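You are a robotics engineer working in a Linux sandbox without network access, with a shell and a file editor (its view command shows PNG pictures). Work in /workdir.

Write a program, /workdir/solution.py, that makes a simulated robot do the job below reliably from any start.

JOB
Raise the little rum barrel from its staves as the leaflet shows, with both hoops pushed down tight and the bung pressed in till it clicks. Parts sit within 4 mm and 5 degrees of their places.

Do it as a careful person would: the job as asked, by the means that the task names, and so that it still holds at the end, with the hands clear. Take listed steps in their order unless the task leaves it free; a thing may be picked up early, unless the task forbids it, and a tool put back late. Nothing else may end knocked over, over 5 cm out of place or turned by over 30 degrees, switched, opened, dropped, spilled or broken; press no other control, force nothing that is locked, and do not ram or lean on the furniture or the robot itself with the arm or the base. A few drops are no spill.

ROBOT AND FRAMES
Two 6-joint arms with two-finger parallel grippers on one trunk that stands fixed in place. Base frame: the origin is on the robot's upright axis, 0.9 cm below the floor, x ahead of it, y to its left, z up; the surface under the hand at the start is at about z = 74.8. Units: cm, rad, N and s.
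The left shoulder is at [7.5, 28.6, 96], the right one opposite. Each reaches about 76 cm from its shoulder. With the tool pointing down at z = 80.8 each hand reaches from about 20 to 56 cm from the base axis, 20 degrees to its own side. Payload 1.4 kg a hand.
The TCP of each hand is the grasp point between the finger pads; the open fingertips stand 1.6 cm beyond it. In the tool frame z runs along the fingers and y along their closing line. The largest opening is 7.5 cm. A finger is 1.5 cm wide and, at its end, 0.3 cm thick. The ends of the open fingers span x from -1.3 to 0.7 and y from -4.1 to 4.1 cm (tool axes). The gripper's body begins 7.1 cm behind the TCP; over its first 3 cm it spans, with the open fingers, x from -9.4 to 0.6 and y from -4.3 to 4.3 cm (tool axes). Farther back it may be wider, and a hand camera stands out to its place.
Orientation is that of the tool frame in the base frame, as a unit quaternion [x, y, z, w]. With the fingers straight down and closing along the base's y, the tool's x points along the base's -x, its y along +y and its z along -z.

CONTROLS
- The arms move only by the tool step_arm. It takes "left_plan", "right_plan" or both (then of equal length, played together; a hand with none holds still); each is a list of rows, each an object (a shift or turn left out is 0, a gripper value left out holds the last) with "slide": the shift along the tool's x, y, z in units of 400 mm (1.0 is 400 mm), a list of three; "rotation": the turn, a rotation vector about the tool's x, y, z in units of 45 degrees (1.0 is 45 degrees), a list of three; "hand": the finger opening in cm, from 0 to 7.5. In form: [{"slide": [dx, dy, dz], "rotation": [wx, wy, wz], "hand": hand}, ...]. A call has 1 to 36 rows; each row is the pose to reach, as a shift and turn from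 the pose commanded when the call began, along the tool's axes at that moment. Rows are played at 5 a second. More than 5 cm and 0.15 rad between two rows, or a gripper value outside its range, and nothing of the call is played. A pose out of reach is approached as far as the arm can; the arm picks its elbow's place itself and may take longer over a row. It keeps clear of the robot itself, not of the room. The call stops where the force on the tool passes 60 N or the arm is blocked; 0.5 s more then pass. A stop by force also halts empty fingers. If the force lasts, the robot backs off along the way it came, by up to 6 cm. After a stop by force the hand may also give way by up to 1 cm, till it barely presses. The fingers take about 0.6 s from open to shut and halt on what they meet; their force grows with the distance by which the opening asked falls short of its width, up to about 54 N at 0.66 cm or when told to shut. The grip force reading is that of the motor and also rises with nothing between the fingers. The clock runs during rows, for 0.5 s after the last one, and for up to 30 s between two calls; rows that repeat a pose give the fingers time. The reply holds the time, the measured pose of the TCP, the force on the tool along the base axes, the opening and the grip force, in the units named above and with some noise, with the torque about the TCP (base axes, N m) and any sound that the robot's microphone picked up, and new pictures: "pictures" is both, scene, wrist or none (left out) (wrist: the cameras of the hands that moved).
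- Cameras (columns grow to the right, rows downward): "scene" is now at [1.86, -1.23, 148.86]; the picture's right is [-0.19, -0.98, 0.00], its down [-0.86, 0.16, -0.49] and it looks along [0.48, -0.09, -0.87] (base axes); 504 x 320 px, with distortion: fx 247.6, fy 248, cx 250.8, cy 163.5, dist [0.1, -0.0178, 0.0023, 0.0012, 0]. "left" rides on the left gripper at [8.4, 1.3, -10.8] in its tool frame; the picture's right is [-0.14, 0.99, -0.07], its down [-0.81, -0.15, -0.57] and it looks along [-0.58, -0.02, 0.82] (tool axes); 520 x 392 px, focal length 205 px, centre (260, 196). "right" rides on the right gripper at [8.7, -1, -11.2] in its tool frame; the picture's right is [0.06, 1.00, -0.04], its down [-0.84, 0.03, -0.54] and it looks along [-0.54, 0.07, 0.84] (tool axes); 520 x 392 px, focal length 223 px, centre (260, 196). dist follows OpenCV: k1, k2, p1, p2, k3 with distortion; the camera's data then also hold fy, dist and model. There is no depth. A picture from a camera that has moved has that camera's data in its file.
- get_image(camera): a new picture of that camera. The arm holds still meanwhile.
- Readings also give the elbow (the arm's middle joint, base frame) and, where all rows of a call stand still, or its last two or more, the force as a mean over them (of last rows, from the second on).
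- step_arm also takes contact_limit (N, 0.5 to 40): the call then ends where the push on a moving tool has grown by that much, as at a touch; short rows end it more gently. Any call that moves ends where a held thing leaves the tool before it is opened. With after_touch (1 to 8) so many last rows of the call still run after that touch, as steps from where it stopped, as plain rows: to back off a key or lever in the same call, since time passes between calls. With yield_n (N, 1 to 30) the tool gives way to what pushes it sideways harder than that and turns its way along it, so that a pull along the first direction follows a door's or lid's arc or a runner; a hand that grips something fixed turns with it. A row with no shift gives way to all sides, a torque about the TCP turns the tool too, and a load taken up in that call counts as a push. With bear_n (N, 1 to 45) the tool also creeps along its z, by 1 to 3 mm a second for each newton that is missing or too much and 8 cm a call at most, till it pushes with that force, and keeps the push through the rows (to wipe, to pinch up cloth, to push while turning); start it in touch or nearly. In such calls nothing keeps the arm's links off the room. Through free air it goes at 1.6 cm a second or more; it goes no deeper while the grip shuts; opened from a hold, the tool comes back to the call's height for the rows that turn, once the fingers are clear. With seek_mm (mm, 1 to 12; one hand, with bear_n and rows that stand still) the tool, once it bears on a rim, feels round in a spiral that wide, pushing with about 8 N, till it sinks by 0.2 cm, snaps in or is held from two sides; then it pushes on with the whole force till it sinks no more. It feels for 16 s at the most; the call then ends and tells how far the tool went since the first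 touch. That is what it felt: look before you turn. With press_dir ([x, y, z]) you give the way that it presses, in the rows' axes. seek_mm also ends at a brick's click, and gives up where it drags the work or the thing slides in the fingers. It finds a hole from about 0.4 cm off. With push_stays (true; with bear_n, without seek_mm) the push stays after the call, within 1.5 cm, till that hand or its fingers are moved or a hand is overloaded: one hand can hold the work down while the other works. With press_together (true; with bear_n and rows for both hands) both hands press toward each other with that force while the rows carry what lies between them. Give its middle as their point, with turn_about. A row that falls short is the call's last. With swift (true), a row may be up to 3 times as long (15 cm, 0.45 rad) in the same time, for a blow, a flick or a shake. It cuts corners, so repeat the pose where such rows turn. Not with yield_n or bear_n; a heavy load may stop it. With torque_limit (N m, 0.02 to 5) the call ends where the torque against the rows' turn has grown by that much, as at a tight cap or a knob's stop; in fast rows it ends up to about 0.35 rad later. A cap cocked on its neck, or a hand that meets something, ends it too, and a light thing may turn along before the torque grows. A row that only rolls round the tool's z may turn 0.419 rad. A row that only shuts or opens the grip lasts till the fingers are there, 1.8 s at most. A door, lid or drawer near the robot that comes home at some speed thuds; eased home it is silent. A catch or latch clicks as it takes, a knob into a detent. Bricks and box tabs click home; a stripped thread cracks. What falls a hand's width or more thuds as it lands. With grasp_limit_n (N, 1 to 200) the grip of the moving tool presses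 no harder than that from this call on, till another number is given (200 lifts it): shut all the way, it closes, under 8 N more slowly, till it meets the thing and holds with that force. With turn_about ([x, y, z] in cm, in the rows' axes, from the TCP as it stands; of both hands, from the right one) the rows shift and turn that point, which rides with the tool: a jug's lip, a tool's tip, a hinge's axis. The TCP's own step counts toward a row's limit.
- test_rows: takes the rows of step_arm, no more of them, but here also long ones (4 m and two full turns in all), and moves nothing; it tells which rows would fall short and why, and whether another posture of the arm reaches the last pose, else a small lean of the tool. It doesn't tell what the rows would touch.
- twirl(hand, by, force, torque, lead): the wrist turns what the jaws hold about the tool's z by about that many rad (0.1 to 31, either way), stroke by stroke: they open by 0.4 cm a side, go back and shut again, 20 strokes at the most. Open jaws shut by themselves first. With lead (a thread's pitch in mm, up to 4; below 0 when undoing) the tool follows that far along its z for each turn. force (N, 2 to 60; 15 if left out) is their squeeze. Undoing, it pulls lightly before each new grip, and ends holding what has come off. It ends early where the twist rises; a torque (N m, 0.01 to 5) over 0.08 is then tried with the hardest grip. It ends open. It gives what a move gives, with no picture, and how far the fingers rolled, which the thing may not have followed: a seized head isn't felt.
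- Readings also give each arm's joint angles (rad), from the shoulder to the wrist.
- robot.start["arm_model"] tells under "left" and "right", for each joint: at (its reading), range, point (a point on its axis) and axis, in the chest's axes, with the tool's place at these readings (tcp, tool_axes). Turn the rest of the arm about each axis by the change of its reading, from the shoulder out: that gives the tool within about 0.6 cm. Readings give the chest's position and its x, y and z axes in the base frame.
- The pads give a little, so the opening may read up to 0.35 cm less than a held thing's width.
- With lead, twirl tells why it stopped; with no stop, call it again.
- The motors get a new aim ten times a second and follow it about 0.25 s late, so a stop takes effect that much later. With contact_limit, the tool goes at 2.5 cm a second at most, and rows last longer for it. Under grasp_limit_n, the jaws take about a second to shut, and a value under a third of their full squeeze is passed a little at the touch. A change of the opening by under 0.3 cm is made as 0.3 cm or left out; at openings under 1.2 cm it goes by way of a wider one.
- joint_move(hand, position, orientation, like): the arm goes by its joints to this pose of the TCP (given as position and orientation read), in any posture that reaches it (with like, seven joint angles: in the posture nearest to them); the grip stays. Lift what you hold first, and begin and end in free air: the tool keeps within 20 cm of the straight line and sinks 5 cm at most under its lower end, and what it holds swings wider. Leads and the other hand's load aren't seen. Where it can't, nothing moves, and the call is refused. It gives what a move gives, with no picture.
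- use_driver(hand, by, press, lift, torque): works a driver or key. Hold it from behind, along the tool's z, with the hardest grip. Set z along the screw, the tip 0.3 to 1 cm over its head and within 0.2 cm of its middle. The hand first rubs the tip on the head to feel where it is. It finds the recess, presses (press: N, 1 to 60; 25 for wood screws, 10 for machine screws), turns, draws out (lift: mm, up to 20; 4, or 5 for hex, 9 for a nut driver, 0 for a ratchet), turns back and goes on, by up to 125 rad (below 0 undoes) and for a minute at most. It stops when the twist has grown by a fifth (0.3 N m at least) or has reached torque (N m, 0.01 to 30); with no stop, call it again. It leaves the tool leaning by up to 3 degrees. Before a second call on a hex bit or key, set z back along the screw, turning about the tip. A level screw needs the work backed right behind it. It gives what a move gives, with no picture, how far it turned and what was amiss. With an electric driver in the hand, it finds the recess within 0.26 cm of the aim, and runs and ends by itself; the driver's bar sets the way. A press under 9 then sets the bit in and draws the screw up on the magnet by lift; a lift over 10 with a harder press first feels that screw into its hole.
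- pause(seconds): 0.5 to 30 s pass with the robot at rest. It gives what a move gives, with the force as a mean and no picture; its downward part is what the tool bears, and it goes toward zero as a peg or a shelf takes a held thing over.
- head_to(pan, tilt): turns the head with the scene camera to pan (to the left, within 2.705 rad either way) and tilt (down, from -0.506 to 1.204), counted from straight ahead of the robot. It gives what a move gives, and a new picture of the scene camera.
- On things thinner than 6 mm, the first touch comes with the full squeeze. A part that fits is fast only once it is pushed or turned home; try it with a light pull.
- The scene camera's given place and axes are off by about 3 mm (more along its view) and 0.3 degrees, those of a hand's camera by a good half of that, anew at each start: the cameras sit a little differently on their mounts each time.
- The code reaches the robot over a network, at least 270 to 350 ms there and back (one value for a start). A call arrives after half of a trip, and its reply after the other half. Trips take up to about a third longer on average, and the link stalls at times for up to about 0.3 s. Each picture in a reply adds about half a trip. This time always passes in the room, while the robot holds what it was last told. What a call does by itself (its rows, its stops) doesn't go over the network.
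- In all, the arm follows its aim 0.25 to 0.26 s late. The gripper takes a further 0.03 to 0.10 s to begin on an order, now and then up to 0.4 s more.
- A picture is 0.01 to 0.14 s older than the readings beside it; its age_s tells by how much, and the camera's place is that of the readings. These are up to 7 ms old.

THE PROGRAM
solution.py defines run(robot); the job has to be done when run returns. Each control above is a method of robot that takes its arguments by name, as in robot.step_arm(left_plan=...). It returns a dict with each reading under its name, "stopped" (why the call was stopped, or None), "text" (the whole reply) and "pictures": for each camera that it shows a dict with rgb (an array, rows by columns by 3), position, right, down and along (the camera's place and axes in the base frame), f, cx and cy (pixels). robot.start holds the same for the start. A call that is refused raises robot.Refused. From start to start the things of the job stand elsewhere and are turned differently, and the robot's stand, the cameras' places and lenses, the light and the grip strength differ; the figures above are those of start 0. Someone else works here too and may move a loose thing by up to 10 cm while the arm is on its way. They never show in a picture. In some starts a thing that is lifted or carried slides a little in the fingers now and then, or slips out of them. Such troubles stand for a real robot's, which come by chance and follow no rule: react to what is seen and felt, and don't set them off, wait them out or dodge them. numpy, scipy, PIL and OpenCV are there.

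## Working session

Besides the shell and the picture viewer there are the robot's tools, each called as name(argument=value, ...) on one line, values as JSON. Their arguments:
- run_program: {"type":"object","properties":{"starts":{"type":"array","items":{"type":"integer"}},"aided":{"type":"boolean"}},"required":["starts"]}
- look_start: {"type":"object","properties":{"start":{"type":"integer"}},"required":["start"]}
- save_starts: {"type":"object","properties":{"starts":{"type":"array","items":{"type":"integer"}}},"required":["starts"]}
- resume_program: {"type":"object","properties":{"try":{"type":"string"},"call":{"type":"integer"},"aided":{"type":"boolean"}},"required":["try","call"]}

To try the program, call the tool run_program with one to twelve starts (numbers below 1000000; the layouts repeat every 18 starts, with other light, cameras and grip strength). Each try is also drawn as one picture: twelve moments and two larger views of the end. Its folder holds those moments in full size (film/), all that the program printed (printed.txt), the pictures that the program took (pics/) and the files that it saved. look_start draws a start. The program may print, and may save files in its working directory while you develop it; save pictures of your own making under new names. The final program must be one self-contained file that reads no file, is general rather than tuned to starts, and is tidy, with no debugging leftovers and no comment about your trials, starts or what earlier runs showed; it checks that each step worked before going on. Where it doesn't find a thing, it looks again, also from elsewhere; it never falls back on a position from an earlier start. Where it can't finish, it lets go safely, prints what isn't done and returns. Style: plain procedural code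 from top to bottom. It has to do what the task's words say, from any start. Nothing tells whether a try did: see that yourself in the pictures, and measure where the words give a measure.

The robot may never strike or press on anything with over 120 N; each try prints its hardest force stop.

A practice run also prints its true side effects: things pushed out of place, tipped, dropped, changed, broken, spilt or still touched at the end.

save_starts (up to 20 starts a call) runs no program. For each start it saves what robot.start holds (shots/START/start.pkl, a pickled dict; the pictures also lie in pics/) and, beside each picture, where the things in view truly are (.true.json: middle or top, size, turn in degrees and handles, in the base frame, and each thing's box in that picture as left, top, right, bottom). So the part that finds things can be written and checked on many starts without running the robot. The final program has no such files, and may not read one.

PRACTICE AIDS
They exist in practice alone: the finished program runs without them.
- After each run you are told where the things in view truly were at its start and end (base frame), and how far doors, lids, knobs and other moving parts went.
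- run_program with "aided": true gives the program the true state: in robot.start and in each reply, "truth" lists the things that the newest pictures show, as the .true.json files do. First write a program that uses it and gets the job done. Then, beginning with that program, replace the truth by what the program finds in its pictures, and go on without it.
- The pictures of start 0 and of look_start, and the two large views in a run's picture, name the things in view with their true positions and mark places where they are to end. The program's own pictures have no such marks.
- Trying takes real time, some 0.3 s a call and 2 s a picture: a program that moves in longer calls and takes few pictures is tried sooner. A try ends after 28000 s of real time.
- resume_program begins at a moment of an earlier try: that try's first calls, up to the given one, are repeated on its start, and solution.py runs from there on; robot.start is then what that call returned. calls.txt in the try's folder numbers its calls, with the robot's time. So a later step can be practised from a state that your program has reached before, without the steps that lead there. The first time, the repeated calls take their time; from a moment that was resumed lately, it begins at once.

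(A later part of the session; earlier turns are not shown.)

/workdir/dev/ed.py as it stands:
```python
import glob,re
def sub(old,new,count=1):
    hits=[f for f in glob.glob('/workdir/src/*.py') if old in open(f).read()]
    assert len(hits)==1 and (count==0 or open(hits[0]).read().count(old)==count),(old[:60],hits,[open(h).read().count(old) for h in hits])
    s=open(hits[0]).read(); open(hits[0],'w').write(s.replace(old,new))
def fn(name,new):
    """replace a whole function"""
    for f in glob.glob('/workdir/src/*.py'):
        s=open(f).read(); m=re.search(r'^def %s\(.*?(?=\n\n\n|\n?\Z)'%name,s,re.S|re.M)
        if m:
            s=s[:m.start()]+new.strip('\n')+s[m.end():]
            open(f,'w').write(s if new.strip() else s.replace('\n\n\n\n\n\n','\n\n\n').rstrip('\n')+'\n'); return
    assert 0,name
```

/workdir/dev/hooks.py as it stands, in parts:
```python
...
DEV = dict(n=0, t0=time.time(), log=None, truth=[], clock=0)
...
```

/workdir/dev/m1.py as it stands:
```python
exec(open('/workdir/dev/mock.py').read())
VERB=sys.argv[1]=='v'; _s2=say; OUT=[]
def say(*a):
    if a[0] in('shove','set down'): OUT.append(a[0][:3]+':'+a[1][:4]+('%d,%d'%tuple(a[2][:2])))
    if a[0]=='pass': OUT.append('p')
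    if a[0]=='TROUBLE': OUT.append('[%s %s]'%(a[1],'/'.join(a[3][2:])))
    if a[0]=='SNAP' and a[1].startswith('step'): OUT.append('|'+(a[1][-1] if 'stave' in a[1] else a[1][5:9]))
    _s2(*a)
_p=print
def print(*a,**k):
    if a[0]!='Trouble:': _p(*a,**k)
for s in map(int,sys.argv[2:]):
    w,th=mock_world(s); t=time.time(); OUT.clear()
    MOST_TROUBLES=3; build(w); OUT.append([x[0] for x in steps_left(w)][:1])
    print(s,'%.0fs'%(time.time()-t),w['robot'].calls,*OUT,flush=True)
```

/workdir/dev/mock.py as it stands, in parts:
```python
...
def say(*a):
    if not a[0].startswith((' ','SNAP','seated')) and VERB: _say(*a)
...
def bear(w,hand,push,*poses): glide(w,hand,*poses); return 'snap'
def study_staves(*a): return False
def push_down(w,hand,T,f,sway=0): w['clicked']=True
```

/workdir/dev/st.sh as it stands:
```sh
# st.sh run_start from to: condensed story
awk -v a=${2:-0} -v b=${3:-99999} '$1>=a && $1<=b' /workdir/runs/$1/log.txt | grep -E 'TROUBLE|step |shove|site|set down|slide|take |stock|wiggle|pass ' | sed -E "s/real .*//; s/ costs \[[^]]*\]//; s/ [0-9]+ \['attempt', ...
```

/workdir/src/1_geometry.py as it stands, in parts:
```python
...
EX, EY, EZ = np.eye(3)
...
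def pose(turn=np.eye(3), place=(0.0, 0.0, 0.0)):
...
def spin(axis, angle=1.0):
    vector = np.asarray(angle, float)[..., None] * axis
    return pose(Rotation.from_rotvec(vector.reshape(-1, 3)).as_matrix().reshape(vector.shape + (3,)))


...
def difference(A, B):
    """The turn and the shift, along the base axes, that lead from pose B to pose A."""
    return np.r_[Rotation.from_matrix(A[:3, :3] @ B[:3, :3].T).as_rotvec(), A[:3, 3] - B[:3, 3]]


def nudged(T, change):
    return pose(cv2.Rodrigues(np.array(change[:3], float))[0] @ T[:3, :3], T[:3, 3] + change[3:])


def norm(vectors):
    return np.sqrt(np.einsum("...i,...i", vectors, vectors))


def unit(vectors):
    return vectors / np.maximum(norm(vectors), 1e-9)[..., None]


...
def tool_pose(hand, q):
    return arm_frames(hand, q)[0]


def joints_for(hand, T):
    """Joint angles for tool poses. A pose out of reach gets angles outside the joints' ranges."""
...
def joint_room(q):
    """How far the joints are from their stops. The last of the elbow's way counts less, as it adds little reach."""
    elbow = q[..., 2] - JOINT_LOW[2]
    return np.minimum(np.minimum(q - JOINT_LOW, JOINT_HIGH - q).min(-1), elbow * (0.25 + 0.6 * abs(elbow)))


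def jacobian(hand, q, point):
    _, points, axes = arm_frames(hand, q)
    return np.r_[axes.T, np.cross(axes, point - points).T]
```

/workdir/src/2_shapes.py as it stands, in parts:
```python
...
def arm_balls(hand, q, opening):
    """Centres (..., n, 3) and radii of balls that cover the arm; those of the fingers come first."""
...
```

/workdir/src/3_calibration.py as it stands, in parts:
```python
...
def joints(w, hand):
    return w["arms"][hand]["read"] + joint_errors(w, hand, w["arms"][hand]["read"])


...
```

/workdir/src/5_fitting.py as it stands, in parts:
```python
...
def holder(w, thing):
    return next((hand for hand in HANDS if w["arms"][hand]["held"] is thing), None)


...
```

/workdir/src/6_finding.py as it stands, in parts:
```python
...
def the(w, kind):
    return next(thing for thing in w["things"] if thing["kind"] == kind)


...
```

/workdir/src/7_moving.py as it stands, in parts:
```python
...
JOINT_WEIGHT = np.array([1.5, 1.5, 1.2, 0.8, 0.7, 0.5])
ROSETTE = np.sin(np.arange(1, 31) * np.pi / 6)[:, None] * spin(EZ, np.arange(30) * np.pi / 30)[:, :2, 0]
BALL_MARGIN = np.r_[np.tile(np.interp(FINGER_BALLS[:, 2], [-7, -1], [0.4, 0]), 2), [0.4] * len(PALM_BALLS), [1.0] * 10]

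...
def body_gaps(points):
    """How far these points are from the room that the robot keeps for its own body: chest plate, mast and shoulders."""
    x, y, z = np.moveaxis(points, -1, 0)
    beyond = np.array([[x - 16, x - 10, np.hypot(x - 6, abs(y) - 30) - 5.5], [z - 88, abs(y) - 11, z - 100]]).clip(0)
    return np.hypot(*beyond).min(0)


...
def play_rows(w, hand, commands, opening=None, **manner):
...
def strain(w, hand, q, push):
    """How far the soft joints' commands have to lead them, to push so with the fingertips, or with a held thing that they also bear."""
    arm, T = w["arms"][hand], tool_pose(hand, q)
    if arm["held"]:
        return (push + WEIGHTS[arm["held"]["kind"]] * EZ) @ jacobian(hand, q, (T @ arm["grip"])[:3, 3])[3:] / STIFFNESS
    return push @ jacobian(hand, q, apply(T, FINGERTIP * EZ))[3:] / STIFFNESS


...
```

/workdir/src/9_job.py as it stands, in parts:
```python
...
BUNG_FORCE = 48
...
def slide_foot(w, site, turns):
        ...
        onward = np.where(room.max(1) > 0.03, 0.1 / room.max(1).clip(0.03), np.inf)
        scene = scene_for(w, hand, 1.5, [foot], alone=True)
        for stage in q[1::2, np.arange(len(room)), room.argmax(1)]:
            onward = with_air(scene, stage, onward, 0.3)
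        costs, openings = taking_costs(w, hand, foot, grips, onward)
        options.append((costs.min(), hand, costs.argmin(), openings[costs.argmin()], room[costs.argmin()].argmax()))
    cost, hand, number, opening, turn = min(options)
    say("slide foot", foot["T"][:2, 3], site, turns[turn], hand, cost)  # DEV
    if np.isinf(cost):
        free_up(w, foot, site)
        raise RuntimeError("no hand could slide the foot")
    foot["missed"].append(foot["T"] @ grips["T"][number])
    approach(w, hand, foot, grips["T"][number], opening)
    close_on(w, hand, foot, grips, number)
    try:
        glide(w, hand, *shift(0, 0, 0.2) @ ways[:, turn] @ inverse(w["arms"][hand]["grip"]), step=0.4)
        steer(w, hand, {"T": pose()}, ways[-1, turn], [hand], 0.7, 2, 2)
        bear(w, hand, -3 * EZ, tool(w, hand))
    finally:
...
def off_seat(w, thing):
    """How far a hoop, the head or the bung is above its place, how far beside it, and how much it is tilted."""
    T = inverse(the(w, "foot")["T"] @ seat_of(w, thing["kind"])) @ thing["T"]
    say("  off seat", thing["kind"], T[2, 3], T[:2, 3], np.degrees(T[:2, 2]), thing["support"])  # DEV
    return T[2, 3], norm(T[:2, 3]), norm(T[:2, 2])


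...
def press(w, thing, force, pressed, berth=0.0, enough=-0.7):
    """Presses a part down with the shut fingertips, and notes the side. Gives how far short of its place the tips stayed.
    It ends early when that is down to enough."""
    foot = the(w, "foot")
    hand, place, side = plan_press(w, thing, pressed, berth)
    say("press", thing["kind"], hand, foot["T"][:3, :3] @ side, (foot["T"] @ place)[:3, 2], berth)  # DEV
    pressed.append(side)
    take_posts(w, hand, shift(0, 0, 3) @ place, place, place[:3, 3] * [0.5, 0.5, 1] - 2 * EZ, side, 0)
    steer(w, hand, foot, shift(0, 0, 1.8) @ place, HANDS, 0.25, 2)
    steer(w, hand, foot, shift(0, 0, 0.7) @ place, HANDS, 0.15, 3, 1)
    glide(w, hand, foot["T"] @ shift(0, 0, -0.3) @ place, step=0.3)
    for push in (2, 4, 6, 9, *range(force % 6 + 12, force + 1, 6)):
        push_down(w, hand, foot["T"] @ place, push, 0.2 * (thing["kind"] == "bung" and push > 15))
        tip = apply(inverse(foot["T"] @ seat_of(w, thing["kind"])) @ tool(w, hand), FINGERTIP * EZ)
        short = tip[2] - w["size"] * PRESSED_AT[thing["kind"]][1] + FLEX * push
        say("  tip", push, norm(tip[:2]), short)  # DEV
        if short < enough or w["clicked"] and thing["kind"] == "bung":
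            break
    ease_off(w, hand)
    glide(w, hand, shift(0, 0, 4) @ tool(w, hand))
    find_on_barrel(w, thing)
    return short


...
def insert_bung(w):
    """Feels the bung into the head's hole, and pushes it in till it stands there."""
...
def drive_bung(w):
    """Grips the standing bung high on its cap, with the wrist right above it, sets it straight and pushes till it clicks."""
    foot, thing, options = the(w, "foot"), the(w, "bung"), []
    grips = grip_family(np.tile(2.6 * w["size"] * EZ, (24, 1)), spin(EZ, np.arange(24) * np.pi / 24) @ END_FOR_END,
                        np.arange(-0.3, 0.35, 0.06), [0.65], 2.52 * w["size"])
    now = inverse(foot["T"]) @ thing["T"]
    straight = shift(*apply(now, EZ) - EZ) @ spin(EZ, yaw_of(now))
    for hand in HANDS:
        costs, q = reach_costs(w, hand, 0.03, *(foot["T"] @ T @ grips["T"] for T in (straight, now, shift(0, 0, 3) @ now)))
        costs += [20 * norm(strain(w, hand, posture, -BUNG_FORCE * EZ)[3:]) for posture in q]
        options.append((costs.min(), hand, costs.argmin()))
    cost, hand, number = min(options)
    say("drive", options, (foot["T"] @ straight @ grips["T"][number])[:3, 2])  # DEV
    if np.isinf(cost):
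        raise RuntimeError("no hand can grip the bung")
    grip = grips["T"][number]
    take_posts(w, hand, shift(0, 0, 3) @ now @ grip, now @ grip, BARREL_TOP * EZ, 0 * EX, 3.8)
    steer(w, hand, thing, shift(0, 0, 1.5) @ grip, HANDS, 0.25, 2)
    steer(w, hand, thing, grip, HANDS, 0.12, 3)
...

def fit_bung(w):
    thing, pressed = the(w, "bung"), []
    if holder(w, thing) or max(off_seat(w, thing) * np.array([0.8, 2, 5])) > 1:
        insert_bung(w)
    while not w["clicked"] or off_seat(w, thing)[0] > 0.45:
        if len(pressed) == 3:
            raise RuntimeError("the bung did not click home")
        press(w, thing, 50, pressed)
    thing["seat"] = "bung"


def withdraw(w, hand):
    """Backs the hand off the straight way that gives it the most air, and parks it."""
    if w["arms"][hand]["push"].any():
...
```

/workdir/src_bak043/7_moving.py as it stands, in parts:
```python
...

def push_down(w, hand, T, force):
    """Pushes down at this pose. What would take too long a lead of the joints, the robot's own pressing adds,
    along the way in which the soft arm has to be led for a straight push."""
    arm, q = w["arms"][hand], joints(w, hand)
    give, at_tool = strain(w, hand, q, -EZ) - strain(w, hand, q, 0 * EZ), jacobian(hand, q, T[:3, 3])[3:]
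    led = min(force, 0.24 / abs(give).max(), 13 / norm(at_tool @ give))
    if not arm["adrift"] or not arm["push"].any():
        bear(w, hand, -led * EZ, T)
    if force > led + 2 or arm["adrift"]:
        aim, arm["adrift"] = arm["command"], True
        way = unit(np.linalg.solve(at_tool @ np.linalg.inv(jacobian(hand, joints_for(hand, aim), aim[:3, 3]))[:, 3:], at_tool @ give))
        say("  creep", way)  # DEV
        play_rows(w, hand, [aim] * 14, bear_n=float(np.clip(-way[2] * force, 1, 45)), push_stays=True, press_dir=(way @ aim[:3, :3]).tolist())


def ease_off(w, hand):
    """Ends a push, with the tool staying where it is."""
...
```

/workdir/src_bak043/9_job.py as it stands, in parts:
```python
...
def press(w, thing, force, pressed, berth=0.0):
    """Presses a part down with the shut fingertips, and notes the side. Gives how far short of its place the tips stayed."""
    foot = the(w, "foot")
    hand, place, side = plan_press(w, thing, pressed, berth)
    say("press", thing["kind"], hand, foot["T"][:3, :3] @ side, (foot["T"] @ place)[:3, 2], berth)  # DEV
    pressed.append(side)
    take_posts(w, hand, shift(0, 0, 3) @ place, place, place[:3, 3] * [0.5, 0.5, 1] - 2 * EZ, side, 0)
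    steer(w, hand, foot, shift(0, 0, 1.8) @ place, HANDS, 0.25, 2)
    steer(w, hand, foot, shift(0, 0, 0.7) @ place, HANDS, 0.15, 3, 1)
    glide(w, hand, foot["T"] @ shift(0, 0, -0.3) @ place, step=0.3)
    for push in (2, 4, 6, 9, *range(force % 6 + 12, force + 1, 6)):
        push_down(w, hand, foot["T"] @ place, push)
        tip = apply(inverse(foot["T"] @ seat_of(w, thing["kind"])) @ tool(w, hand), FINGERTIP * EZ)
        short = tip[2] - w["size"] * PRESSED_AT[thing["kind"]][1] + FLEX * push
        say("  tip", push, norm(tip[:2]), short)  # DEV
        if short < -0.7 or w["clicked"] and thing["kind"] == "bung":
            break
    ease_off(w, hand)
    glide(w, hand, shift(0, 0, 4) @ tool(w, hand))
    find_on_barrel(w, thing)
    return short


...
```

```bash
cd /workdir && cat > /tmp/e.py <<'E'
exec(open('/workdir/dev/ed.py').read())
fn('push_down','''
def push_down(w, hand, T, force):
    """Pushes down at this pose. What would take too long a lead of the joints, the robot's own pressing adds,
    along the way in which the soft arm has to be led for a straight push."""
    arm, q = w["arms"][hand], joints(w, hand)
    give = strain(w, hand, q, -EZ) - strain(w, hand, q, 0 * EZ)
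    if not arm["adrift"] or not arm["push"].any():
        bear(w, hand, -min(force, 0.24 / abs(give).max(), 13 / norm(jacobian(hand, q, T[:3, 3])[3:] @ give)) * EZ, T)
    aim, missing = arm["command"], force + arm["push"][2]
    if missing > 2 or arm["adrift"]:
        turn, way = np.split(difference(tool_pose(hand, joints_for(hand, aim) + give), aim), 2)
        arm.update(adrift=True, push=-force * EZ)
        say("  creep", unit(way), np.degrees(missing * turn))  # DEV
        play_rows(w, hand, [nudged(aim, np.r_[share * missing * turn, 0, 0, 0]) for share in np.linspace(0.1, 3, 30).clip(max=1)],
                  bear_n=float(np.clip(-unit(way)[2] * force, 1, 45)), push_stays=True, press_dir=(unit(way) @ aim[:3, :3]).tolist())
''')
sub('''ROSETTE = np.sin(np.arange(1, 31) * np.pi / 6)[:, None] * spin(EZ, np.arange(30) * np.pi / 30)[:, :2, 0]
''','')
sub('''push_down(w, hand, foot["T"] @ place, push, 0.2 * (thing["kind"] == "bung" and push > 15))''','''push_down(w, hand, foot["T"] @ place, push)''')
sub('''        costs += [20 * norm(strain(w, hand, posture, -BUNG_FORCE * EZ)[3:]) for posture in q]
''','''        leads = np.array([strain(w, hand, posture, -BUNG_FORCE * EZ) for posture in q])
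        centres, radii = arm_balls(hand, q + leads, 3)
        costs += 20 * norm(leads[:, 3:]) + 10 * (-joint_room(q + leads)).clip(0) + 0.3 * (radii - body_gaps(centres)).max(1, initial=0)
''')
fn('fit_bung','''
def fit_bung(w):
    """Sets the bung in and pushes it home: in a grip and, where that slides on it, with the fingertips on its top."""
    thing, pressed = the(w, "bung"), []
    if holder(w, thing) or max(off_seat(w, thing) / np.array([1.5, 0.5, 0.25])) > 1:
        insert_bung(w)
    for push, *details in ([drive_bung], [drive_bung], [press, thing, BUNG_FORCE, pressed], [press, thing, BUNG_FORCE, pressed]):
        if not bung_home(w):
            push(w, *details)
    if not bung_home(w):
        raise RuntimeError("the bung did not click home")
    thing["seat"] = "bung"
''')
sub('''def fit_bung(w):''','''def bung_home(w):
    return w["clicked"] and off_seat(w, the(w, "bung"))[0] < 0.45


def fit_bung(w):''')
E
python /tmp/e.py && sed -i 's/def push_down(w,hand,T,f,sway=0)/def push_down(w,hand,T,f)/' dev/mock.py && cat dev/mock.py | head -70 && cat dev/r1.py && cat build.sh
```

```text
exec(open('/workdir/dev/ld.py').read())
# kinematic stand-in: the arms go exactly where they are aimed, looks confirm everything
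class Mock:
    class Refused(Exception): pass
    def __init__(s,w): s.w=w; s.rows=0; s.calls=0; s.width=0
    def reply(s,h,q,op=None):
        r=dict(stopped=None,text='',pictures={}); s.calls+=1
        for k,a in s.w['arms'].items():
            T=tool_pose(k,q if k==h else a['read']); r[k+'_position']=T[:3,3]; r[k+'_orientation']=Rotation.from_matrix(T[:3,:3]).as_quat()
            r[k+'_opening']=op if k==h and op is not None else a['opening']; r[k+'_wrist_force']=[0,0,0]
        return r
    def step_arm(s,left_plan=None,right_plan=None,**k):
        h='left' if left_plan else 'right'; rows=left_plan or right_plan; s.rows+=len(rows); op=rows[0].get('hand')
        return s.reply(h,s.w['arms'][h].get('aim',s.w['arms'][h]['read']),s.width if op==0 else op)
    def joint_move(s,hand,position,orientation): return s.reply(hand,joints_for(hand,pose(Rotation.from_quat(orientation).as_matrix(),position)))
def look(w,*hands,**k):
    w['robot'].pics=getattr(w['robot'],'pics',0)+len(hands)
    for t in w['things']: t['shown'],t['support']=100,.9
    return []
_close=close_on
def close_on(w,hand,thing,grips,number):
    w['robot'].width=grips['width'][number]; _close(w,hand,thing,grips,number); w['robot'].width=0
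def lose(thing): pass
def look_around(w): pass
def dev_reply(*a): pass
_say=say
def say(*a):
    if not a[0].startswith((' ','SNAP','seated')) and VERB: _say(*a)
VERB=True
def mock_world(s):
    w,V,th=pickle.load(open(f'/tmp/det{s}.pkl','rb')); w['robot']=Mock(w); w['grips']={}; w['gathered']=0; w['clicked']=False
    for t in w['things']: t['sought']=2; t['missed']=[]
    for h,a in w['arms'].items(): a.update(push=np.zeros(3),trim=np.zeros(3),read=PARKED.copy(),command=tool_pose(h,PARKED),adrift=False)
    return w,th
def inspect(w,thing,*eyes): return look(w,*eyes)
sys.excepthook=lambda t,v,tb: print(t.__name__,v,[(f.name,f.lineno) for f in traceback.extract_tb(tb,99)][-4:])

def find_rivets(w): the(w,'foot')['seat']='foot'
def find_on_barrel(w,thing): thing['T']=the(w,'foot')['T']@seat_of(w,thing['kind'])
def bear(w,hand,push,*poses): glide(w,hand,*poses); return 'snap'
def study_staves(*a): return False
def push_down(w,hand,T,f): w['clicked']=True
RESUME = None
MOST_TROUBLES = 7
def run(robot):
    w = dev_world(robot, RESUME)
    try:
        if not RESUME: get_bearings(w)
        build(w)
        say('LEFT', [s[0] for s in steps_left(w)])
        if not steps_left(w):
            for hand in HANDS: attempt(w, withdraw, hand)
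        snap(w, 'end')
    except Exception:
        say(traceback.format_exc())
#!/bin/sh
# build.sh [final] [extra dev file]
cd /workdir
if [ "$1" = final ]; then cat src/*.py | grep -v '# DEV' > solution.py
else cat src/*.py dev/hooks.py $1 > solution.py; fi
python3 -m py_compile solution.py
```

```bash
cd /workdir && cat > /tmp/e.py <<'E'
exec(open('/workdir/dev/ed.py').read())
sub('''    if np.isinf(cost):
        raise RuntimeError("no hand can grip the bung")
''','''    if np.isinf(cost):
        return
''')
E
python /tmp/e.py && cat src/6_finding.py && (timeout 500 python dev/m1.py q 0 8 2>&1 | tail -20)
```

```text
# ---------------------------------------------------------------- finding the things

STAVES = ("oak stave", "tap stave")
KINDS = (["foot", "leaflet"] + ["stave block"] * 2 + ["head"] + ["oak stave"] * 8
         + ["bung block", "wide hoop", "small hoop", "bung"])
ROUND = ("wide hoop", "small hoop", "bung")
YAW_RANGE = {"foot": 0.4, "head": 0.4, "bung block": 0.8, "leaflet": 0.6, "stave block": 1.6} | dict.fromkeys(ROUND, 0.01)
FROM_EDGE = {kind: shape["radius"] / 5 for kind, shape in SHAPES.items()} | {"leaflet": -6}      # of the table, at least
END_FOR_END = spin(EX, np.pi)
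BOTH_WAYS = (pose(), END_FOR_END)
CELL = 0.5
IN_SHADE = np.array([STEEL, WALNUT, FELT, FELT, FELT, WALNUT, FELT, PAPER])     # what each paint may look like there
LEVEL, ANY_WAY = np.array([0.01, 0.01, 0.15, 1.2, 1.2, 0.15]), np.array([0.2, 0.2, 0.15, 0.8, 0.8, 0.6])


def known(w, *but):
    return [thing for thing in w["things"] if thing["T"] is not None and not any(thing is other for other in but)]


def loose(w, *kinds):
    return [thing for thing in known(w) if thing["kind"] in kinds and thing["seat"] is None]


def the(w, kind):
    return next(thing for thing in w["things"] if thing["kind"] == kind)


def site_of(w):
    """Where on the table the foot stands, or last stood."""
    foot = the(w, "foot")
    return (foot["was"] if foot["T"] is None else foot["T"])[:2, 3]


def skin(w, thing):
    return apply(thing["T"], w["size"] * SHAPES[thing["kind"]]["skin"])


def find_table(w, views):
    """Notes the table's tone in each camera, and for each cell of the plan how far inside the table's edge it is."""
    for hand, arm in w["arms"].items():
        seen = [plan_view(view, tones(view["smooth"]), w["table"], 1.0)[plan_view(view, bluish(view), w["table"], 1.0) > 0]
                for view in views if view["hand"] == hand]
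        arm["table tone"] = np.median(np.concatenate(seen), 0)
    bare = layer(views, [likeness(w, view)[TABLE] * view["clear"] for view in views], w["table"]) > 0.4
    _, patches, facts, _ = cv2.connectedComponentsWithStats(cv2.morphologyEx(bare.astype(np.uint8), cv2.MORPH_OPEN, np.ones((3, 3))))
    top = np.zeros(bare.shape, np.uint8)
    cv2.fillConvexPoly(top, cv2.convexHull(cv2.findNonZero(np.uint8((patches > 0) & (facts[patches, -1] > 300)))), 1)
    w["inside"] = CELL * (cv2.distanceTransform(top, cv2.DIST_L2, 5) - cv2.distanceTransform(1 - top, cv2.DIST_L2, 5))


def inside_table(w, points):
    return sample(w["inside"] + 99, (points[..., 1::-1] - AREA[0, ::-1]) / CELL) - 99


def layer(views, images, height):
    """The mean, from 0 to 1, of what the views' images show at each cell of the plan at this height."""
    total, count = sum(plan_view(view, cv2.merge([image, 255 * view["clear"]]), height, CELL).astype(np.float32)
                       for view, image in zip(views, images)).transpose(2, 0, 1)
    return total / (count + 100)


def painted(w, view, things):
    """The paint that each pixel of the view should show."""
    outlines, planes, paints = faces_in_view(w, view, things)
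    image = np.full(view["clear"].shape, TABLE, np.uint8)
    for face in np.argsort(dot(planes, rays(view, outlines.mean(1)))):
        cv2.fillConvexPoly(image, np.round(outlines[face]).astype(np.int32), int(paints[face]))
    return image


def unexplained(w, view, things, covered):
    """The view's likeness to each paint and, as a last layer, the pixels that these things don't account for.

    Where they may be covered, they account only for the pixels that have their colour."""
    like, paint = likeness(w, view), painted(w, view, things)
    done = paint != TABLE
    if covered:
        done &= (np.take_along_axis(like, np.minimum(paint, PAPER)[None], 0)[0] > 60) | (paint > PAPER)
    free = view["clear"] > cv2.morphologyEx(np.uint8(done), cv2.MORPH_CLOSE, np.ones((5, 5)))
    return np.r_[np.where(free, like, np.minimum(like, 70) * view["clear"]), free[None]]


def probes(w, kind, turn, count):
    """Points on the side of a thing that is up when it is turned so, with their normals, paints and weights."""
    shape = SHAPES[kind]
    normal, paint = shape["normal"][shape["skin face"]], shape["paint"][shape["skin face"]]
    usable = (paint < BRASS) & (True if turn is None else (normal @ turn[2] > 0.1) & (shape["skin"] @ turn[2] < 8.5))
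    paints = np.unique(paint[usable])
    picks = [w["dice"].choice(np.flatnonzero(usable & (paint == one)), count // len(paints)) for one in paints]
    weight = np.concatenate([np.full(len(pick), np.sqrt(np.sum(usable & (paint == one)))) for one, pick in zip(paints, picks)])
    picks = np.concatenate(picks)
    return w["size"] * shape["skin"][picks], normal[picks], paint[picks], weight / weight.sum()


def attitudes(kind):
    """The ways in which such a thing may lie: its turn, and how far above the table."""
    if kind in STAVES:
        return [(spin(EY, np.pi / 2 + pitch) @ spin(EZ, roll), lift) for roll in (0, -0.6, 0.6, -1.2, 1.2, -1.9, 1.9, np.pi)
                for pitch, lift in ((0, 0), (0, 1.5), (0, 3), (0.2, 0), (0.2, 1.5), (0.4, 0))]
    if kind.endswith("block"):
        return [(pose(), 0), (spin(EY, np.pi / 2), 0), (spin(EY, np.pi), 0)]
    return [(pose(), 0)] + [(spin(EY, tilt), 0) for tilt in (1.11, np.pi / 2) if kind == "bung"]


def rough_places(w, views, images, kind, count):
    """The poses on the table at which the colours in all views agree best with such a thing."""
    paints = [paint for paint in np.unique(SHAPES[kind]["paint"]) if paint < BRASS]
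    heights = np.arange(0, 8.5, 0.75)
    volume = np.pad([[layer(views, [image[paint] for image in images], w["table"] + height) for height in heights]
                     for paint in paints], ((0, 0), (0, 0), (60, 60), (60, 60)))
    steps = np.array(volume.strides) // volume.itemsize
    likely = cv2.dilate(volume.max((0, 1))[60:-60, 60:-60], np.ones([27 if kind in HOOPS else 17] * 2)) > 0.4
    cells = np.argwhere(likely & (w["inside"] > FROM_EDGE[kind]))
    cells = cells[(cells % (1 if kind in ROUND else 2) == 0).all(1)]
    best, poses = np.zeros(len(cells)), np.zeros((len(cells), 4, 4))
    for attitude, lift in attitudes(kind):
        body = apply(attitude, w["size"] * SHAPES[kind]["skin"])
        points, _, paint, weight = probes(w, kind, attitude[:3, :3], 120 if kind == "leaflet" else 36)
        points = apply(attitude, points)
        beside = np.repeat(points, 8, 0) + 2 * unit(w["dice"].normal(size=(8 * len(points), 3)) * [1, 1, 0])
        beside = w["dice"].choice(beside[cKDTree(body[:, :2]).query(beside[:, :2])[0] > 0.6], len(points) // 2)
        points, weight = np.r_[points, beside], np.r_[weight, np.full(len(beside), -0.6 / len(beside))]
        paint = np.searchsorted(paints, np.r_[paint, np.full(len(beside), paint[weight.argmax()])])
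        most = YAW_RANGE.get(kind, 3.14) if attitude[2, 2] ** 2 > 0.9 else 3.14
        for yaw in np.arange(-most, most, np.pi / 18):
            T = shift(0, 0, lift - body[:, 2].min()) @ spin(EZ, yaw)
            x, y, z = np.round(apply(T, points) / [CELL, CELL, heights[1]]).astype(int).T
            score = volume.ravel()[((cells + 60) @ steps[2:])[:, None] + np.c_[paint, z.clip(0, len(heights) - 1), x, y] @ steps] @ weight.astype(np.float32)
            poses[score > best], best = T @ attitude, np.maximum(score, best)
    poses[:, :3, 3] += np.c_[AREA[0] + CELL * cells, np.full(len(cells), w["table"])]
    return list(poses[peaks(cells, best, 0.15, count)])


def peaks(cells, scores, least, count):
    chosen = []
    while len(chosen) < count and scores.max(initial=0) > least:
        chosen.append(scores.argmax())
        scores = scores * (norm(cells - cells[chosen[-1]]) * CELL > 3)
    return chosen


def standing_places(w, views, images):
    """Poses of staves that seem to stand on end."""
    wood = [image[[OAK, CHAR, WALNUT, FELT]].max(0) for image in images]
    tall = np.mean([cv2.dilate(layer(views, wood, w["table"] + height), np.ones((2, 2))) for height in (4, 7, 10, 13)], 0)
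    cells, probe, places = np.argwhere(w["inside"] > 2), probes(w, "oak stave", None, 160), []
    for cell in cells[peaks(cells, (tall - 0.5 * cv2.blur(tall, (21, 21)))[w["inside"] > 2], 0.42, 3)]:
        yaw, out, aside = grid(np.arange(0, 6.2, 0.3), [-0.3, 0.5, 1.3], [-1, 0, 1])
        poses = shift(*AREA[0] + CELL * cell, w["table"] + 8.2) @ spin(EZ, yaw) @ shift(out, aside)
        scores = colour_scores(w, views, images, "oak stave", poses, probe)
        places += [poses[scores.argmax()]] if scores.max() > 0.3 else []
    slot, yaw = grid(BLOCK_SLOTS, [-np.pi / 2, np.pi / 2])
    slots = {"stave block": shift(0, w["size"] * slot) @ spin(EZ, yaw) @ shift(*w["size"] * np.array([1.31, 0, 7])) @ spin(EY, 0.03),
             "foot": stave_seat(w, np.arange(0, 8, 0.5 if the(w, "foot")["seat"] is None else 1), lean=0.02)}
    for poses in [thing["T"] @ slots[thing["kind"]] for thing in known(w) if thing["kind"] in slots and thing["T"][2, 2] > 0.9]:
        places += list(poses[colour_scores(w, views, images, "oak stave", poses, probe) > 0.3])
    return places


def colour_scores(w, views, images, kind, poses, probe):
    """For each pose, from 0 to 1: how well the pictures show the thing's paints there, and other ones around it."""
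    shape, turns = SHAPES[kind], poses[:, :3, :3].transpose(0, 2, 1)
    points, normals, paint, weight = probe
    rim = np.linspace(0, len(shape["edge"]) - 1, 100).astype(int)
    rim_normals = shape["normal"][shape["edge faces"][:, rim]]
    points = apply(poses, np.r_[points, w["size"] * shape["edge"][rim] + 0.5 * unit(rim_normals.sum(0))]).astype(np.float32)
    normals, rim_normals = (normals @ turns).astype(np.float32), (rim_normals[:, None] @ turns).astype(np.float32)
    paint = np.r_[paint, shape["paint"][shape["edge faces"][0, rim]]]
    shaded = np.where(np.pad(normals[..., 2] < 0.45, ((0, 0), (0, 100))), IN_SHADE[paint], paint)
    sums = np.array([[0], [0.05], [1], [2]]) + np.zeros(len(poses))
    for view, image in zip(views, images):
        sight = points - view["T"][:3, 3].astype(np.float32)
        u, v = np.moveaxis(np.clip(pixels(view, sight @ view["T"][:3, :3].astype(np.float32)) + 0.5, 0,
                                   np.array(image.shape[:0:-1]) - 1).astype(int), -1, 0)
        like, clear = np.maximum(image[paint, v, u], image[shaded, v, u]) / np.float32(255), image[-1, v, u]
        shown = np.maximum(-dot(unit(sight[:, :-100]), normals), 0) * np.maximum(clear[:, :-100], 0.15)
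        outline = np.not_equal(*(dot(rim_normals, sight[:, -100:]) < 0)) * clear[:, -100:]
        sums += [shown * np.where(clear, like, 0.3)[:, :-100] @ weight, shown @ weight, dot(outline, like[:, -100:]), outline.sum(1)]
    return sums[0] / sums[1] * (1 - 0.7 * sums[2] / sums[3])


def search_colours(w, views, images, thing, spread):
    """Moves a thing, by about this spread, to where its colours fit best. Gives that score."""
    probe = probes(w, thing["kind"], None, 160)
    middle, scatter = np.zeros(6), np.eye(6)
    for _ in range(8):
        tries = w["dice"].multivariate_normal(middle, scatter, 80)
        poses = pose(spin(tries[:, :3] * spread[:3])[:, :3, :3] @ thing["T"][:3, :3], thing["T"][:3, 3] + tries[:, 3:] * spread[3:])
        scores = colour_scores(w, views, images, thing["kind"], poses, probe)
        good = tries[np.argsort(0.002 * dot(tries, tries) - scores)[:12]]
        middle, scatter = good.mean(0), 0.8 * (good - middle).T @ (good - middle) / len(good) + 0.1 * scatter
    thing["T"] = nudged(thing["T"], middle * spread)
    return scores.max()


def views_of(views, point, count):
    """The numbers of the views that show this place best."""
    around = point + 4 * np.transpose(grid([-1, 0, 1], [-1, 0, 1], [0]))
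    merit = np.array([sample(view["clear"], pixels(view, apply(inverse(view["T"]), around))).mean()
                      / norm(view["T"][:3, 3] - point) for view in views])
    return [k for k in np.argsort(-merit)[:count] if merit[k] >= 0.3 * merit.max()]


def overlap(w, thing, other):
    """The share of a thing's skin that lies on the other's."""
    return np.mean(cKDTree(skin(w, other)).query(skin(w, thing)[::5], distance_upper_bound=0.5)[0] < 0.5)


def floating(w, thing, others, gap):
    """Whether a thing would lie neither well on the table, within this gap, nor on or near any of the others."""
    own = skin(w, thing)[::5]
    return (inside_table(w, thing["T"][:3, 3]) < FROM_EDGE[thing["kind"]] and thing["kind"] != "leaflet"
            or own[:, 2].min() > w["table"] + gap and all(cdist(own, skin(w, other)[::3]).min() > 1 for other in others))


def try_place(w, views, images, kind, T, others, spread):
    """Fits such a thing from this rough pose on. Its merit tells how well colours and edges bear it out."""
    guess = {"kind": kind, "T": T}
    chosen = views_of(views, T[:3, 3], 7)
    views, images = [views[k] for k in chosen], [images[k] for k in chosen]
    guess["colour"] = search_colours(w, views, images, guess, spread)
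    others = [other for other in others if norm(other["T"][:3, 3] - T[:3, 3]) < 25]
    guess["support"] = settle(w, views, guess, others, (16, 10, 5) if kind == "leaflet" else (8, 5, 3, 2), spread)
    guess["merit"] = (guess["colour"] + 2 * guess["support"]) / 3 + 0.2 * (kind == "leaflet")
    return guess


def find_things(w, views, kinds, keenness=0):
    """Looks in these views for such things whose place is not known; the keener, the more places it tries."""
    for kind in dict.fromkeys(kinds):
        lost = [thing for thing in w["things"] if thing["T"] is None and thing["kind"] == kind]
        if not lost:
            continue
        images = [unexplained(w, view, known(w), kind != "bung") for view in views]
        for image in images if keenness else ():
            image[OAK:-1] = np.maximum(image[OAK:-1], (255 - image[TABLE]) // 4 * (1 + keenness) * image[-1])
        places = rough_places(w, views, images, kind, len(lost) + 3 + 5 * keenness)
        if kind in STAVES:
            places = standing_places(w, views, images) + places
        if kind == "bung":
            places += [shift(*apply(T, 1.8 * EZ)[:2], w["table"]) for T in places if T[2, 2] < 0.9]
        if kind in SEAT_HEIGHTS and the(w, "foot")["T"] is not None and "was" in lost[0]:
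            poses = on_the_way_down(w, kind, 5 if kind == "wide hoop" else 1.6, lost[0]["was"])
            places += list(poses[np.argsort(-colour_scores(w, views, images, kind, poses, probes(w, kind, None, 160)))[:4]])
        if kind == "leaflet":
            places = [T @ pose(np.eye(3) * scale / w["size"]) for T in places[:2] for scale in (1.0, 1.05, 1.1)]
        places += [thing["was"] @ shift(*step * (EZ if kind in STAVES else EY)) for thing in lost if "was" in thing
                   for step in (0, -2.5, 2.5)]
        guesses = []
        for T in places:
            if kind in ("leaflet", "bung") or sum(guess["merit"] > 0.72 for guess in guesses) < len(lost):
                level = keenness < 1 if kind == "foot" else kind not in PARTS or T[2, 2] > 0.9 and T[2, 3] < w["table"] + 5
                guess = try_place(w, views, images, kind, T, known(w), LEVEL if level else ANY_WAY)
                twins = [other for other in guesses + known(w) if overlap(w, guess, other) > 0.3 and other.get("seat") != "head"]
                if all(guess["merit"] > twin.get("merit", np.inf) for twin in twins):
                    guesses = [other for other in guesses if not any(other is twin for twin in twins)] + [guess]
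        for guess in guesses:
            others = known(w) + [other for other in guesses if other is not guess and other["merit"] > 0.5]
            guess["merit"] -= 0.3 * floating(w, guess, others, 1.5 + 1.5 * keenness)
        guesses.sort(key=lambda guess: -guess["merit"])
        w["dbg"].append((kind, [(g["colour"], g["support"], g.get("margin", 0)) for g in guesses]))  # DEV
        for thing, guess in zip(lost, guesses):
            if guess["merit"] > 0.6 - 0.05 * keenness:
                put(w, thing, guess["T"], [0.02] * 3 + [0.3] * 3)
                if "was" in thing and norm(thing["was"][:3, 3] - thing["T"][:3, 3]) > 2.5:
                    thing["missed"].clear()


def end_signs(w, views, thing):
    """By how much a stave fits the views better as it is believed to be than end for end."""
    views = [views[k] for k in views_of(views, thing["T"][:3, 3], 7)]
    others = [other for other in known(w, thing) if norm(other["T"][:3, 3] - thing["T"][:3, 3]) < 25]
    same, turned = (settle(w, views, {"kind": "oak stave", "T": thing["T"] @ turn}, others, (4, 2, 2), ANY_WAY / 3) for turn in BOTH_WAYS)
    return same - turned


def put(w, thing, T, spread):
    """Believes the thing to be at this pose, give or take the spread."""
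    thing["T"], hand = T, holder(w, thing)
    forget(w, thing["terms"], spread)
    if hand:
        w["arms"][hand]["grip"] = inverse(tool(w, hand)) @ T


def lose(thing):
    thing.update(was=thing["T"], T=None, seat=None, sought=0, ends=0, tap=np.zeros(2), kind=thing["kind"].replace("tap", "oak"))


def tap_signs(w, views, things):
    """For each of these staves, both ways round: how often the views show brass where its tap would be, less how often none."""
    points = np.concatenate([apply(thing["T"] @ turn, w["size"] * TAP_POINTS) for thing in things for turn in BOTH_WAYS])
    plain = [thing | {"kind": thing["kind"].replace("tap", "oak")} for thing in known(w)]
    signs = -10.0 * (points[:, 2] < w["table"] - 0.6) * (inside_table(w, points) > 0)
    for view in views:
        ahead, eye = apply(inverse(view["T"]), points), view["T"][:3, 3]
        spots = pixels(view, ahead)
        depth, _ = first_hits(view, faces_in_view(w, view, plain), spots)
        behind = eye + (points - eye) * (w["table"] - eye[2]) / np.minimum(points[:, 2:] - eye[2], -0.01)
        paint, tone = painted(w, view, plain), tones(view["smooth"]) - w["arms"][view["hand"]]["table tone"]
        bare, oak = (sample(cv2.erode(np.uint8(paint == one), np.ones((7, 7))), spots) for one in (TABLE, OAK))
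        warmth = sample(cv2.dilate(tone @ np.float32([0, 0.4, 1]), np.ones((3, 3))), spots)
        glints = sample(cv2.morphologyEx(tone[..., 0], cv2.MORPH_GRADIENT, np.ones((5, 5))), spots)
        brass = np.where(oak, np.minimum(2 * glints - 0.5, 0.5), np.clip(5 * (warmth - 0.3), -1, bare * (inside_table(w, behind) > 2)))
        signs += sample(view["clear"], spots) * (depth > ahead[:, 2]) * (ahead[:, 2] > 2) * brass
    return signs.reshape(len(things), 2, -1).mean(2)


def study_staves(w, views, things):
    """Adds what the views tell about which way round these staves are and which has the tap. Tells whether a belief changed."""
    changed, things = False, [thing for thing in things if thing["kind"] in STAVES]
    for thing, signs in zip(things, tap_signs(w, views, things) if things else ()):
        thing["tap"] = thing["tap"] + signs
        thing["ends"] += end_signs(w, views, thing) + 0.1 * signs.clip(0, 2) @ [1, -1]
        if thing["ends"] < 0:
            put(w, thing, thing["T"] @ END_FOR_END, ANY_WAY / 4)
            thing["ends"], thing["tap"], changed = -thing["ends"], thing["tap"][::-1], True
    staves = [thing for thing in known(w) if thing["kind"] in STAVES]
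    for thing in staves:
        kind = STAVES[bool(thing is max(staves, key=lambda one: one["tap"][0]) and (thing["tap"][0] > -1 or len(staves) == 8))]
        thing["kind"], changed = kind, changed or kind != thing["kind"]
    say("  study", *["%s %d %.1f/%.1f" % (t["kind"][0], 100 * t["ends"], *t["tap"]) for t in things]) if DEV.get("live") else 0  # DEV
    return changed


def take_stock(w, views):
    """Checks the things against these views, and finds those that are missing or have been moved."""
    for keenness in range(4):
        fit_world(w, views, (4, 2), PLAY, 60)
        for thing in known(w, the(w, "leaflet")):
            least = 0.35 if thing["seat"] is not None else 0.5 if thing["kind"] in HOOPS else 0.73
            if keenness < 2 and thing["support"] < least and thing["shown"] > 40 and not holder(w, thing):
                lose(thing)
        if keenness == 3 or len(known(w)) == len(KINDS):
            break
        find_things(w, views, KINDS, keenness)
    study_staves(w, views, loose(w, *STAVES))


def find_size(w, views):
    """Finds the size that the parts come in, from the staves."""
    find_things(w, views, ["oak stave"])
    forget(w, [SIZE_TERM], 0.05)
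    fit_world(w, views, (8, 6, 4, 3), PLAY / 3, 45)
    for thing in known(w):
        lose(thing)
0 70s 584 |foot p p set:oak 34,-43 p set:tap 33,11 set:head48,40 |1 p |2 p |3 p |4 p p |5 p |6 p p |7 p p |8 p |wide |head |smal |bung []
8 64s 530 |foot set:oak 48,-34 set:head32,47 sho:oak 67,4 |1 p |2 p |3 p |4 p |5 p |6 p |7 p p |8 p p |wide |head |smal |bung []
```

```bash
cd /workdir && grep -nE "TROUBLE|stock|SNAP step" runs/046_start97/log.txt | cut -c1-230 | tail -32
```

```text
573:559 SNAP step stave 6 real 1204 s, clock 992, cpu 95, size 0.955
652:634 SNAP step stave 7 real 1368 s, clock 1128, cpu 99, size 0.955
766:741 SNAP step stave 8 real 1598 s, clock 1310, cpu 106, size 0.955
775:750 TROUBLE the oak stave is not where it was thought to be 9 ['attempt', 'raise_stave', 'bring', 'fetch', 'pick_up', 'take', 'approach', 'confirm', 'give_up_on']
776:750 SNAP step stave 8 real 1621 s, clock 1339, cpu 107, size 0.955
806:820 stock foot:84 leaf:0 stav:81 stav:88 head:88 oak :77 oak :70 tap :68 oak :70 oak :68 oak :63 oak :75 oak :85 bung:76 wide:64 smal:65 bung:93
849:899 stock foot:84 leaf:0 stav:85 stav:84 head:91 oak :72 oak :67 tap :65 oak :67 oak :67 oak :74 oak :73 oak :83 bung:83 wide:65 smal:65 bung:93
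850:899 TROUBLE no hand could take the oak stave as it lay 4 ['attempt', 'raise_stave', 'bring', 'fetch']
851:899 SNAP step stave 8 real 1936 s, clock 1725, cpu 129, size 0.955
870:945 stock foot:81 leaf:0 stav:79 stav:84 head:89 oak :81 oak :75 tap :63 oak :72 oak :65 oak :69 oak :71 oak :93 bung:83 wide:63 smal:60 bung:90
985:1052 SNAP step wide hoop real 2265 s, clock 2016, cpu 139, size 0.955
1052:1113 TROUBLE the wide hoop is not where it was thought to be 5 ['attempt', 'fit_hoop', 'find_on_barrel', 'confirm', 'give_up_on']
1053:1113 SNAP step wide hoop real 2395 s, clock 2122, cpu 146, size 0.955
1084:1185 stock foot:80 leaf:0 stav:90 stav:87 head:90 oak :51 oak :67 tap :55 oak :50 oak :45 oak :61 oak :LOST oak :62 bung:82 wide:77 smal:67 bung:90
1085:1185 SNAP step stave 3 real 2550 s, clock 2308, cpu 162, size 0.955
1112:1251 stock foot:81 leaf:0 stav:92 stav:85 head:90 oak :55 oak :62 tap :59 oak :49 oak :47 oak :56 oak :LOST oak :60 bung:85 wide:78 smal:65 bung:91
1113:1251 TROUBLE no oak stave was found 2 ['attempt', 'recover']
1114:1251 SNAP step stave 3 real 2690 s, clock 2488, cpu 177, size 0.955
1141:1317 stock foot:81 leaf:0 stav:88 stav:88 head:89 oak :58 oak :63 tap :58 oak :53 oak :55 oak :64 oak :LOST oak :60 bung:77 wide:78 smal:68 bung:93
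1142:1317 TROUBLE no oak stave was found 2 ['attempt', 'recover']
1143:1317 SNAP step stave 3 real 2826 s, clock 2665, cpu 190, size 0.954
1170:1383 stock foot:81 leaf:0 stav:83 stav:86 head:89 oak :56 oak :64 tap :66 oak :51 oak :58 oak :60 oak :LOST oak :60 bung:80 wide:78 smal:69 bung:91
1171:1383 TROUBLE no oak stave was found 2 ['attempt', 'recover']
1172:1383 SNAP step stave 3 real 2961 s, clock 2842, cpu 204, size 0.954
1198:1446 stock foot:82 leaf:0 stav:84 stav:84 head:91 oak :58 oak :66 tap :59 oak :49 oak :48 oak :53 oak :LOST oak :61 bung:74 wide:78 smal:63 bung:90
1199:1446 TROUBLE no oak stave was found 2 ['attempt', 'recover']
1200:1446 SNAP step stave 3 real 3092 s, clock 3013, cpu 218, size 0.954
1227:1512 stock foot:82 leaf:0 stav:86 stav:93 head:91 oak :69 oak :66 tap :64 oak :60 oak :59 oak :59 oak :62 oak :67 bung:82 wide:80 smal:68 bung:92
1228:1512 SNAP step wide hoop real 3230 s, clock 3191, cpu 233, size 0.954
1409:1656 SNAP step head real 3668 s, clock 3460, cpu 245, size 0.954
1480:1716 SNAP step small hoop real 3847 s, clock 3560, cpu 251, size 0.954
1662:1861 SNAP step bung real 4241 s, clock 3814, cpu 264, size 0.954
```

```bash
cd /workdir && grep -hE "TROUBLE" runs/046_*/log.txt runs/044_*/log.txt | sed -E 's/^[0-9]+ TROUBLE //; s/ [0-9]+ \[/ [/; s/left|right/X/; s/[0-9]\.[0-9] cm/N cm/' | sed -E "s/'attempt', //; s/'//g" | sort | uniq -c | sort -rn | cut -c1-210
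```

```text
     20 out of the X arms reach [recover, withdraw, glide]
     12 no oak stave was found [recover]
      9 the X hand missed its grip on the oak stave [raise_stave, bring, fetch, pick_up, take, close_on]
      8 the X hand stayed N cm off its aim [raise_stave, bring, fetch, pick_up, take, approach, steer]
      7 the X arm was stopped: stopped in row 14 (left hand): the arm was blocked (hand on something outside); the commanded pose is now the measured one [fit_bung, press, push_down, play_rows]
      7 no hand could take the oak stave as it lay [raise_stave, bring, fetch]
      7 no foot was found [recover, look_around]
      7 no bung was found [recover]
      6 the oak stave slipped out of the X hand [raise_stave, bring, fetch, pick_up, take, lift, glide, follow, play_rows, check_hold]
      4 the head would not go in [fit_head]
      4 the foots rivets were not to be seen [ready_foot, find_rivets]
      4 the bung did not click home [fit_bung]
      4 the X hand missed its grip on the oak stave [raise_stave, bring, fetch, pick_up, take, close_on, give_up_on]
      3 the oak stave is not where it was thought to be [raise_stave, bring, fetch, pass_on, confirm, give_up_on]
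      3 the foot is not where it was thought to be [ready_foot, find_rivets, band_view, confirm, give_up_on]
      3 the X arm was stopped: stopped in row 30 (left hand): the arm was blocked (hand on something outside); the commanded pose is now the measured one [fit_bung, press, push_down, play_rows]
      2 the oak stave slipped out of the X hand [raise_stave, bring, fetch, pass_on, travel, follow, play_rows, check_hold]
      2 the oak stave is not where it was thought to be [ready_foot, gather_parts, move_part, set_down, fetch, pick_up, take, approach, confirm]
      2 the oak stave is not where it was thought to be [raise_stave, confirm]
      2 the X hand stayed N cm off its aim [fit_hoop, press, steer]
      2 the X hand missed its grip on the oak stave [ready_foot, gather_parts, move_part, set_down, fetch, pick_up, take, close_on]
      2 the X arm was stopped: stopped in row 14 (right hand): the arm was blocked (hand on something outside); the commanded pose is now the measured one [fit_bung, press, push_down, play_rows]
      1 the wide hoop is not where it was thought to be [fit_hoop, find_on_barrel, confirm, give_up_on]
      1 the wide hoop is not where it was thought to be [fit_hoop, bring, fetch, pick_up, take, approach, confirm]
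      1 the oak stave slipped out of the X hand [ready_foot, place_foot, move_part, set_down, fetch, pick_up, take, lift, glide, follow, play_rows, check_hold]
      1 the oak stave slipped out of the X hand [ready_foot, gather_parts, move_part, set_down, fetch, pass_on, travel, follow, play_rows, check_hold]
      1 the oak stave is not where it was thought to be [raise_stave, bring, fetch, pick_up, take, approach, confirm]
      1 the oak stave is not where it was thought to be [raise_stave, bring, fetch, pick_up, take, approach, confirm, give_up_on]
      1 the oak stave does not stand in its slot [raise_stave]
      1 the head slipped out of the X hand [ready_foot, place_foot, move_part, set_down, fetch, pick_up, take, lift, glide, follow, play_rows, check_hold]
      1 the head is not where it was thought to be [ready_foot, place_foot, move_part, set_down, fetch, pick_up, take, approach, confirm, give_up_on]
      1 the foot is not where it was thought to be [ready_foot, place_foot, slide_foot, confirm]
      1 the bung is not where it was thought to be [fit_bung, insert_bung, find_on_barrel, confirm, give_up_on]
      1 the X hand missed its grip on the oak stave [ready_foot, place_foot, move_part, set_down, fetch, pick_up, take, close_on, give_up_on]
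      1 the X arm was stopped: stopped in row 9 (right hand): the force on the tool passed its limit at 60 N (the readings are from after the stop); the commanded pose is now the measured one [fit_bung, press, 
      1 the X arm was stopped: stopped in row 2 (right hand): the held thing left the tool; the commanded pose is now the measured one [set_fingers, play_rows]
      1 the X arm was stopped: stopped in row 2 (left hand): the held thing left the tool; the commanded pose is now the measured one [set_fingers, play_rows]
      1 the X arm was stopped: stopped in row 17 (left hand): the force on the tool passed its limit at 75 N (the readings are from after the stop); the commanded pose is now the measured one [fit_bung, press, 
      1 the X arm was stopped: stopped in row 13 (right hand): the force on the tool passed its limit at 68 N (the readings are from after the stop); the commanded pose is now the measured one [fit_bung, press,
      1 out of the X arms reach [recover, lay_aside, set_down, fetch, pass_on, steer, glide]
      1 out of the X arms reach [ready_foot, gather_parts, move_part, set_down, fetch, pass_on, steer, glide]
      1 out of the X arms reach [raise_stave, bring, fetch, pick_up, take, approach, steer, glide]
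      1 no tap stave was found [recover]
      1 no hand could take the tap stave as it lay [raise_stave, bring, fetch]
      1 no hand could take the oak stave as it lay [ready_foot, gather_parts, move_part, set_down, fetch]
      1 no hand can bring the tap stave to its place [raise_stave, bring, fetch]
      1 no hand can bring the oak stave to its place [raise_stave, bring, fetch]
```

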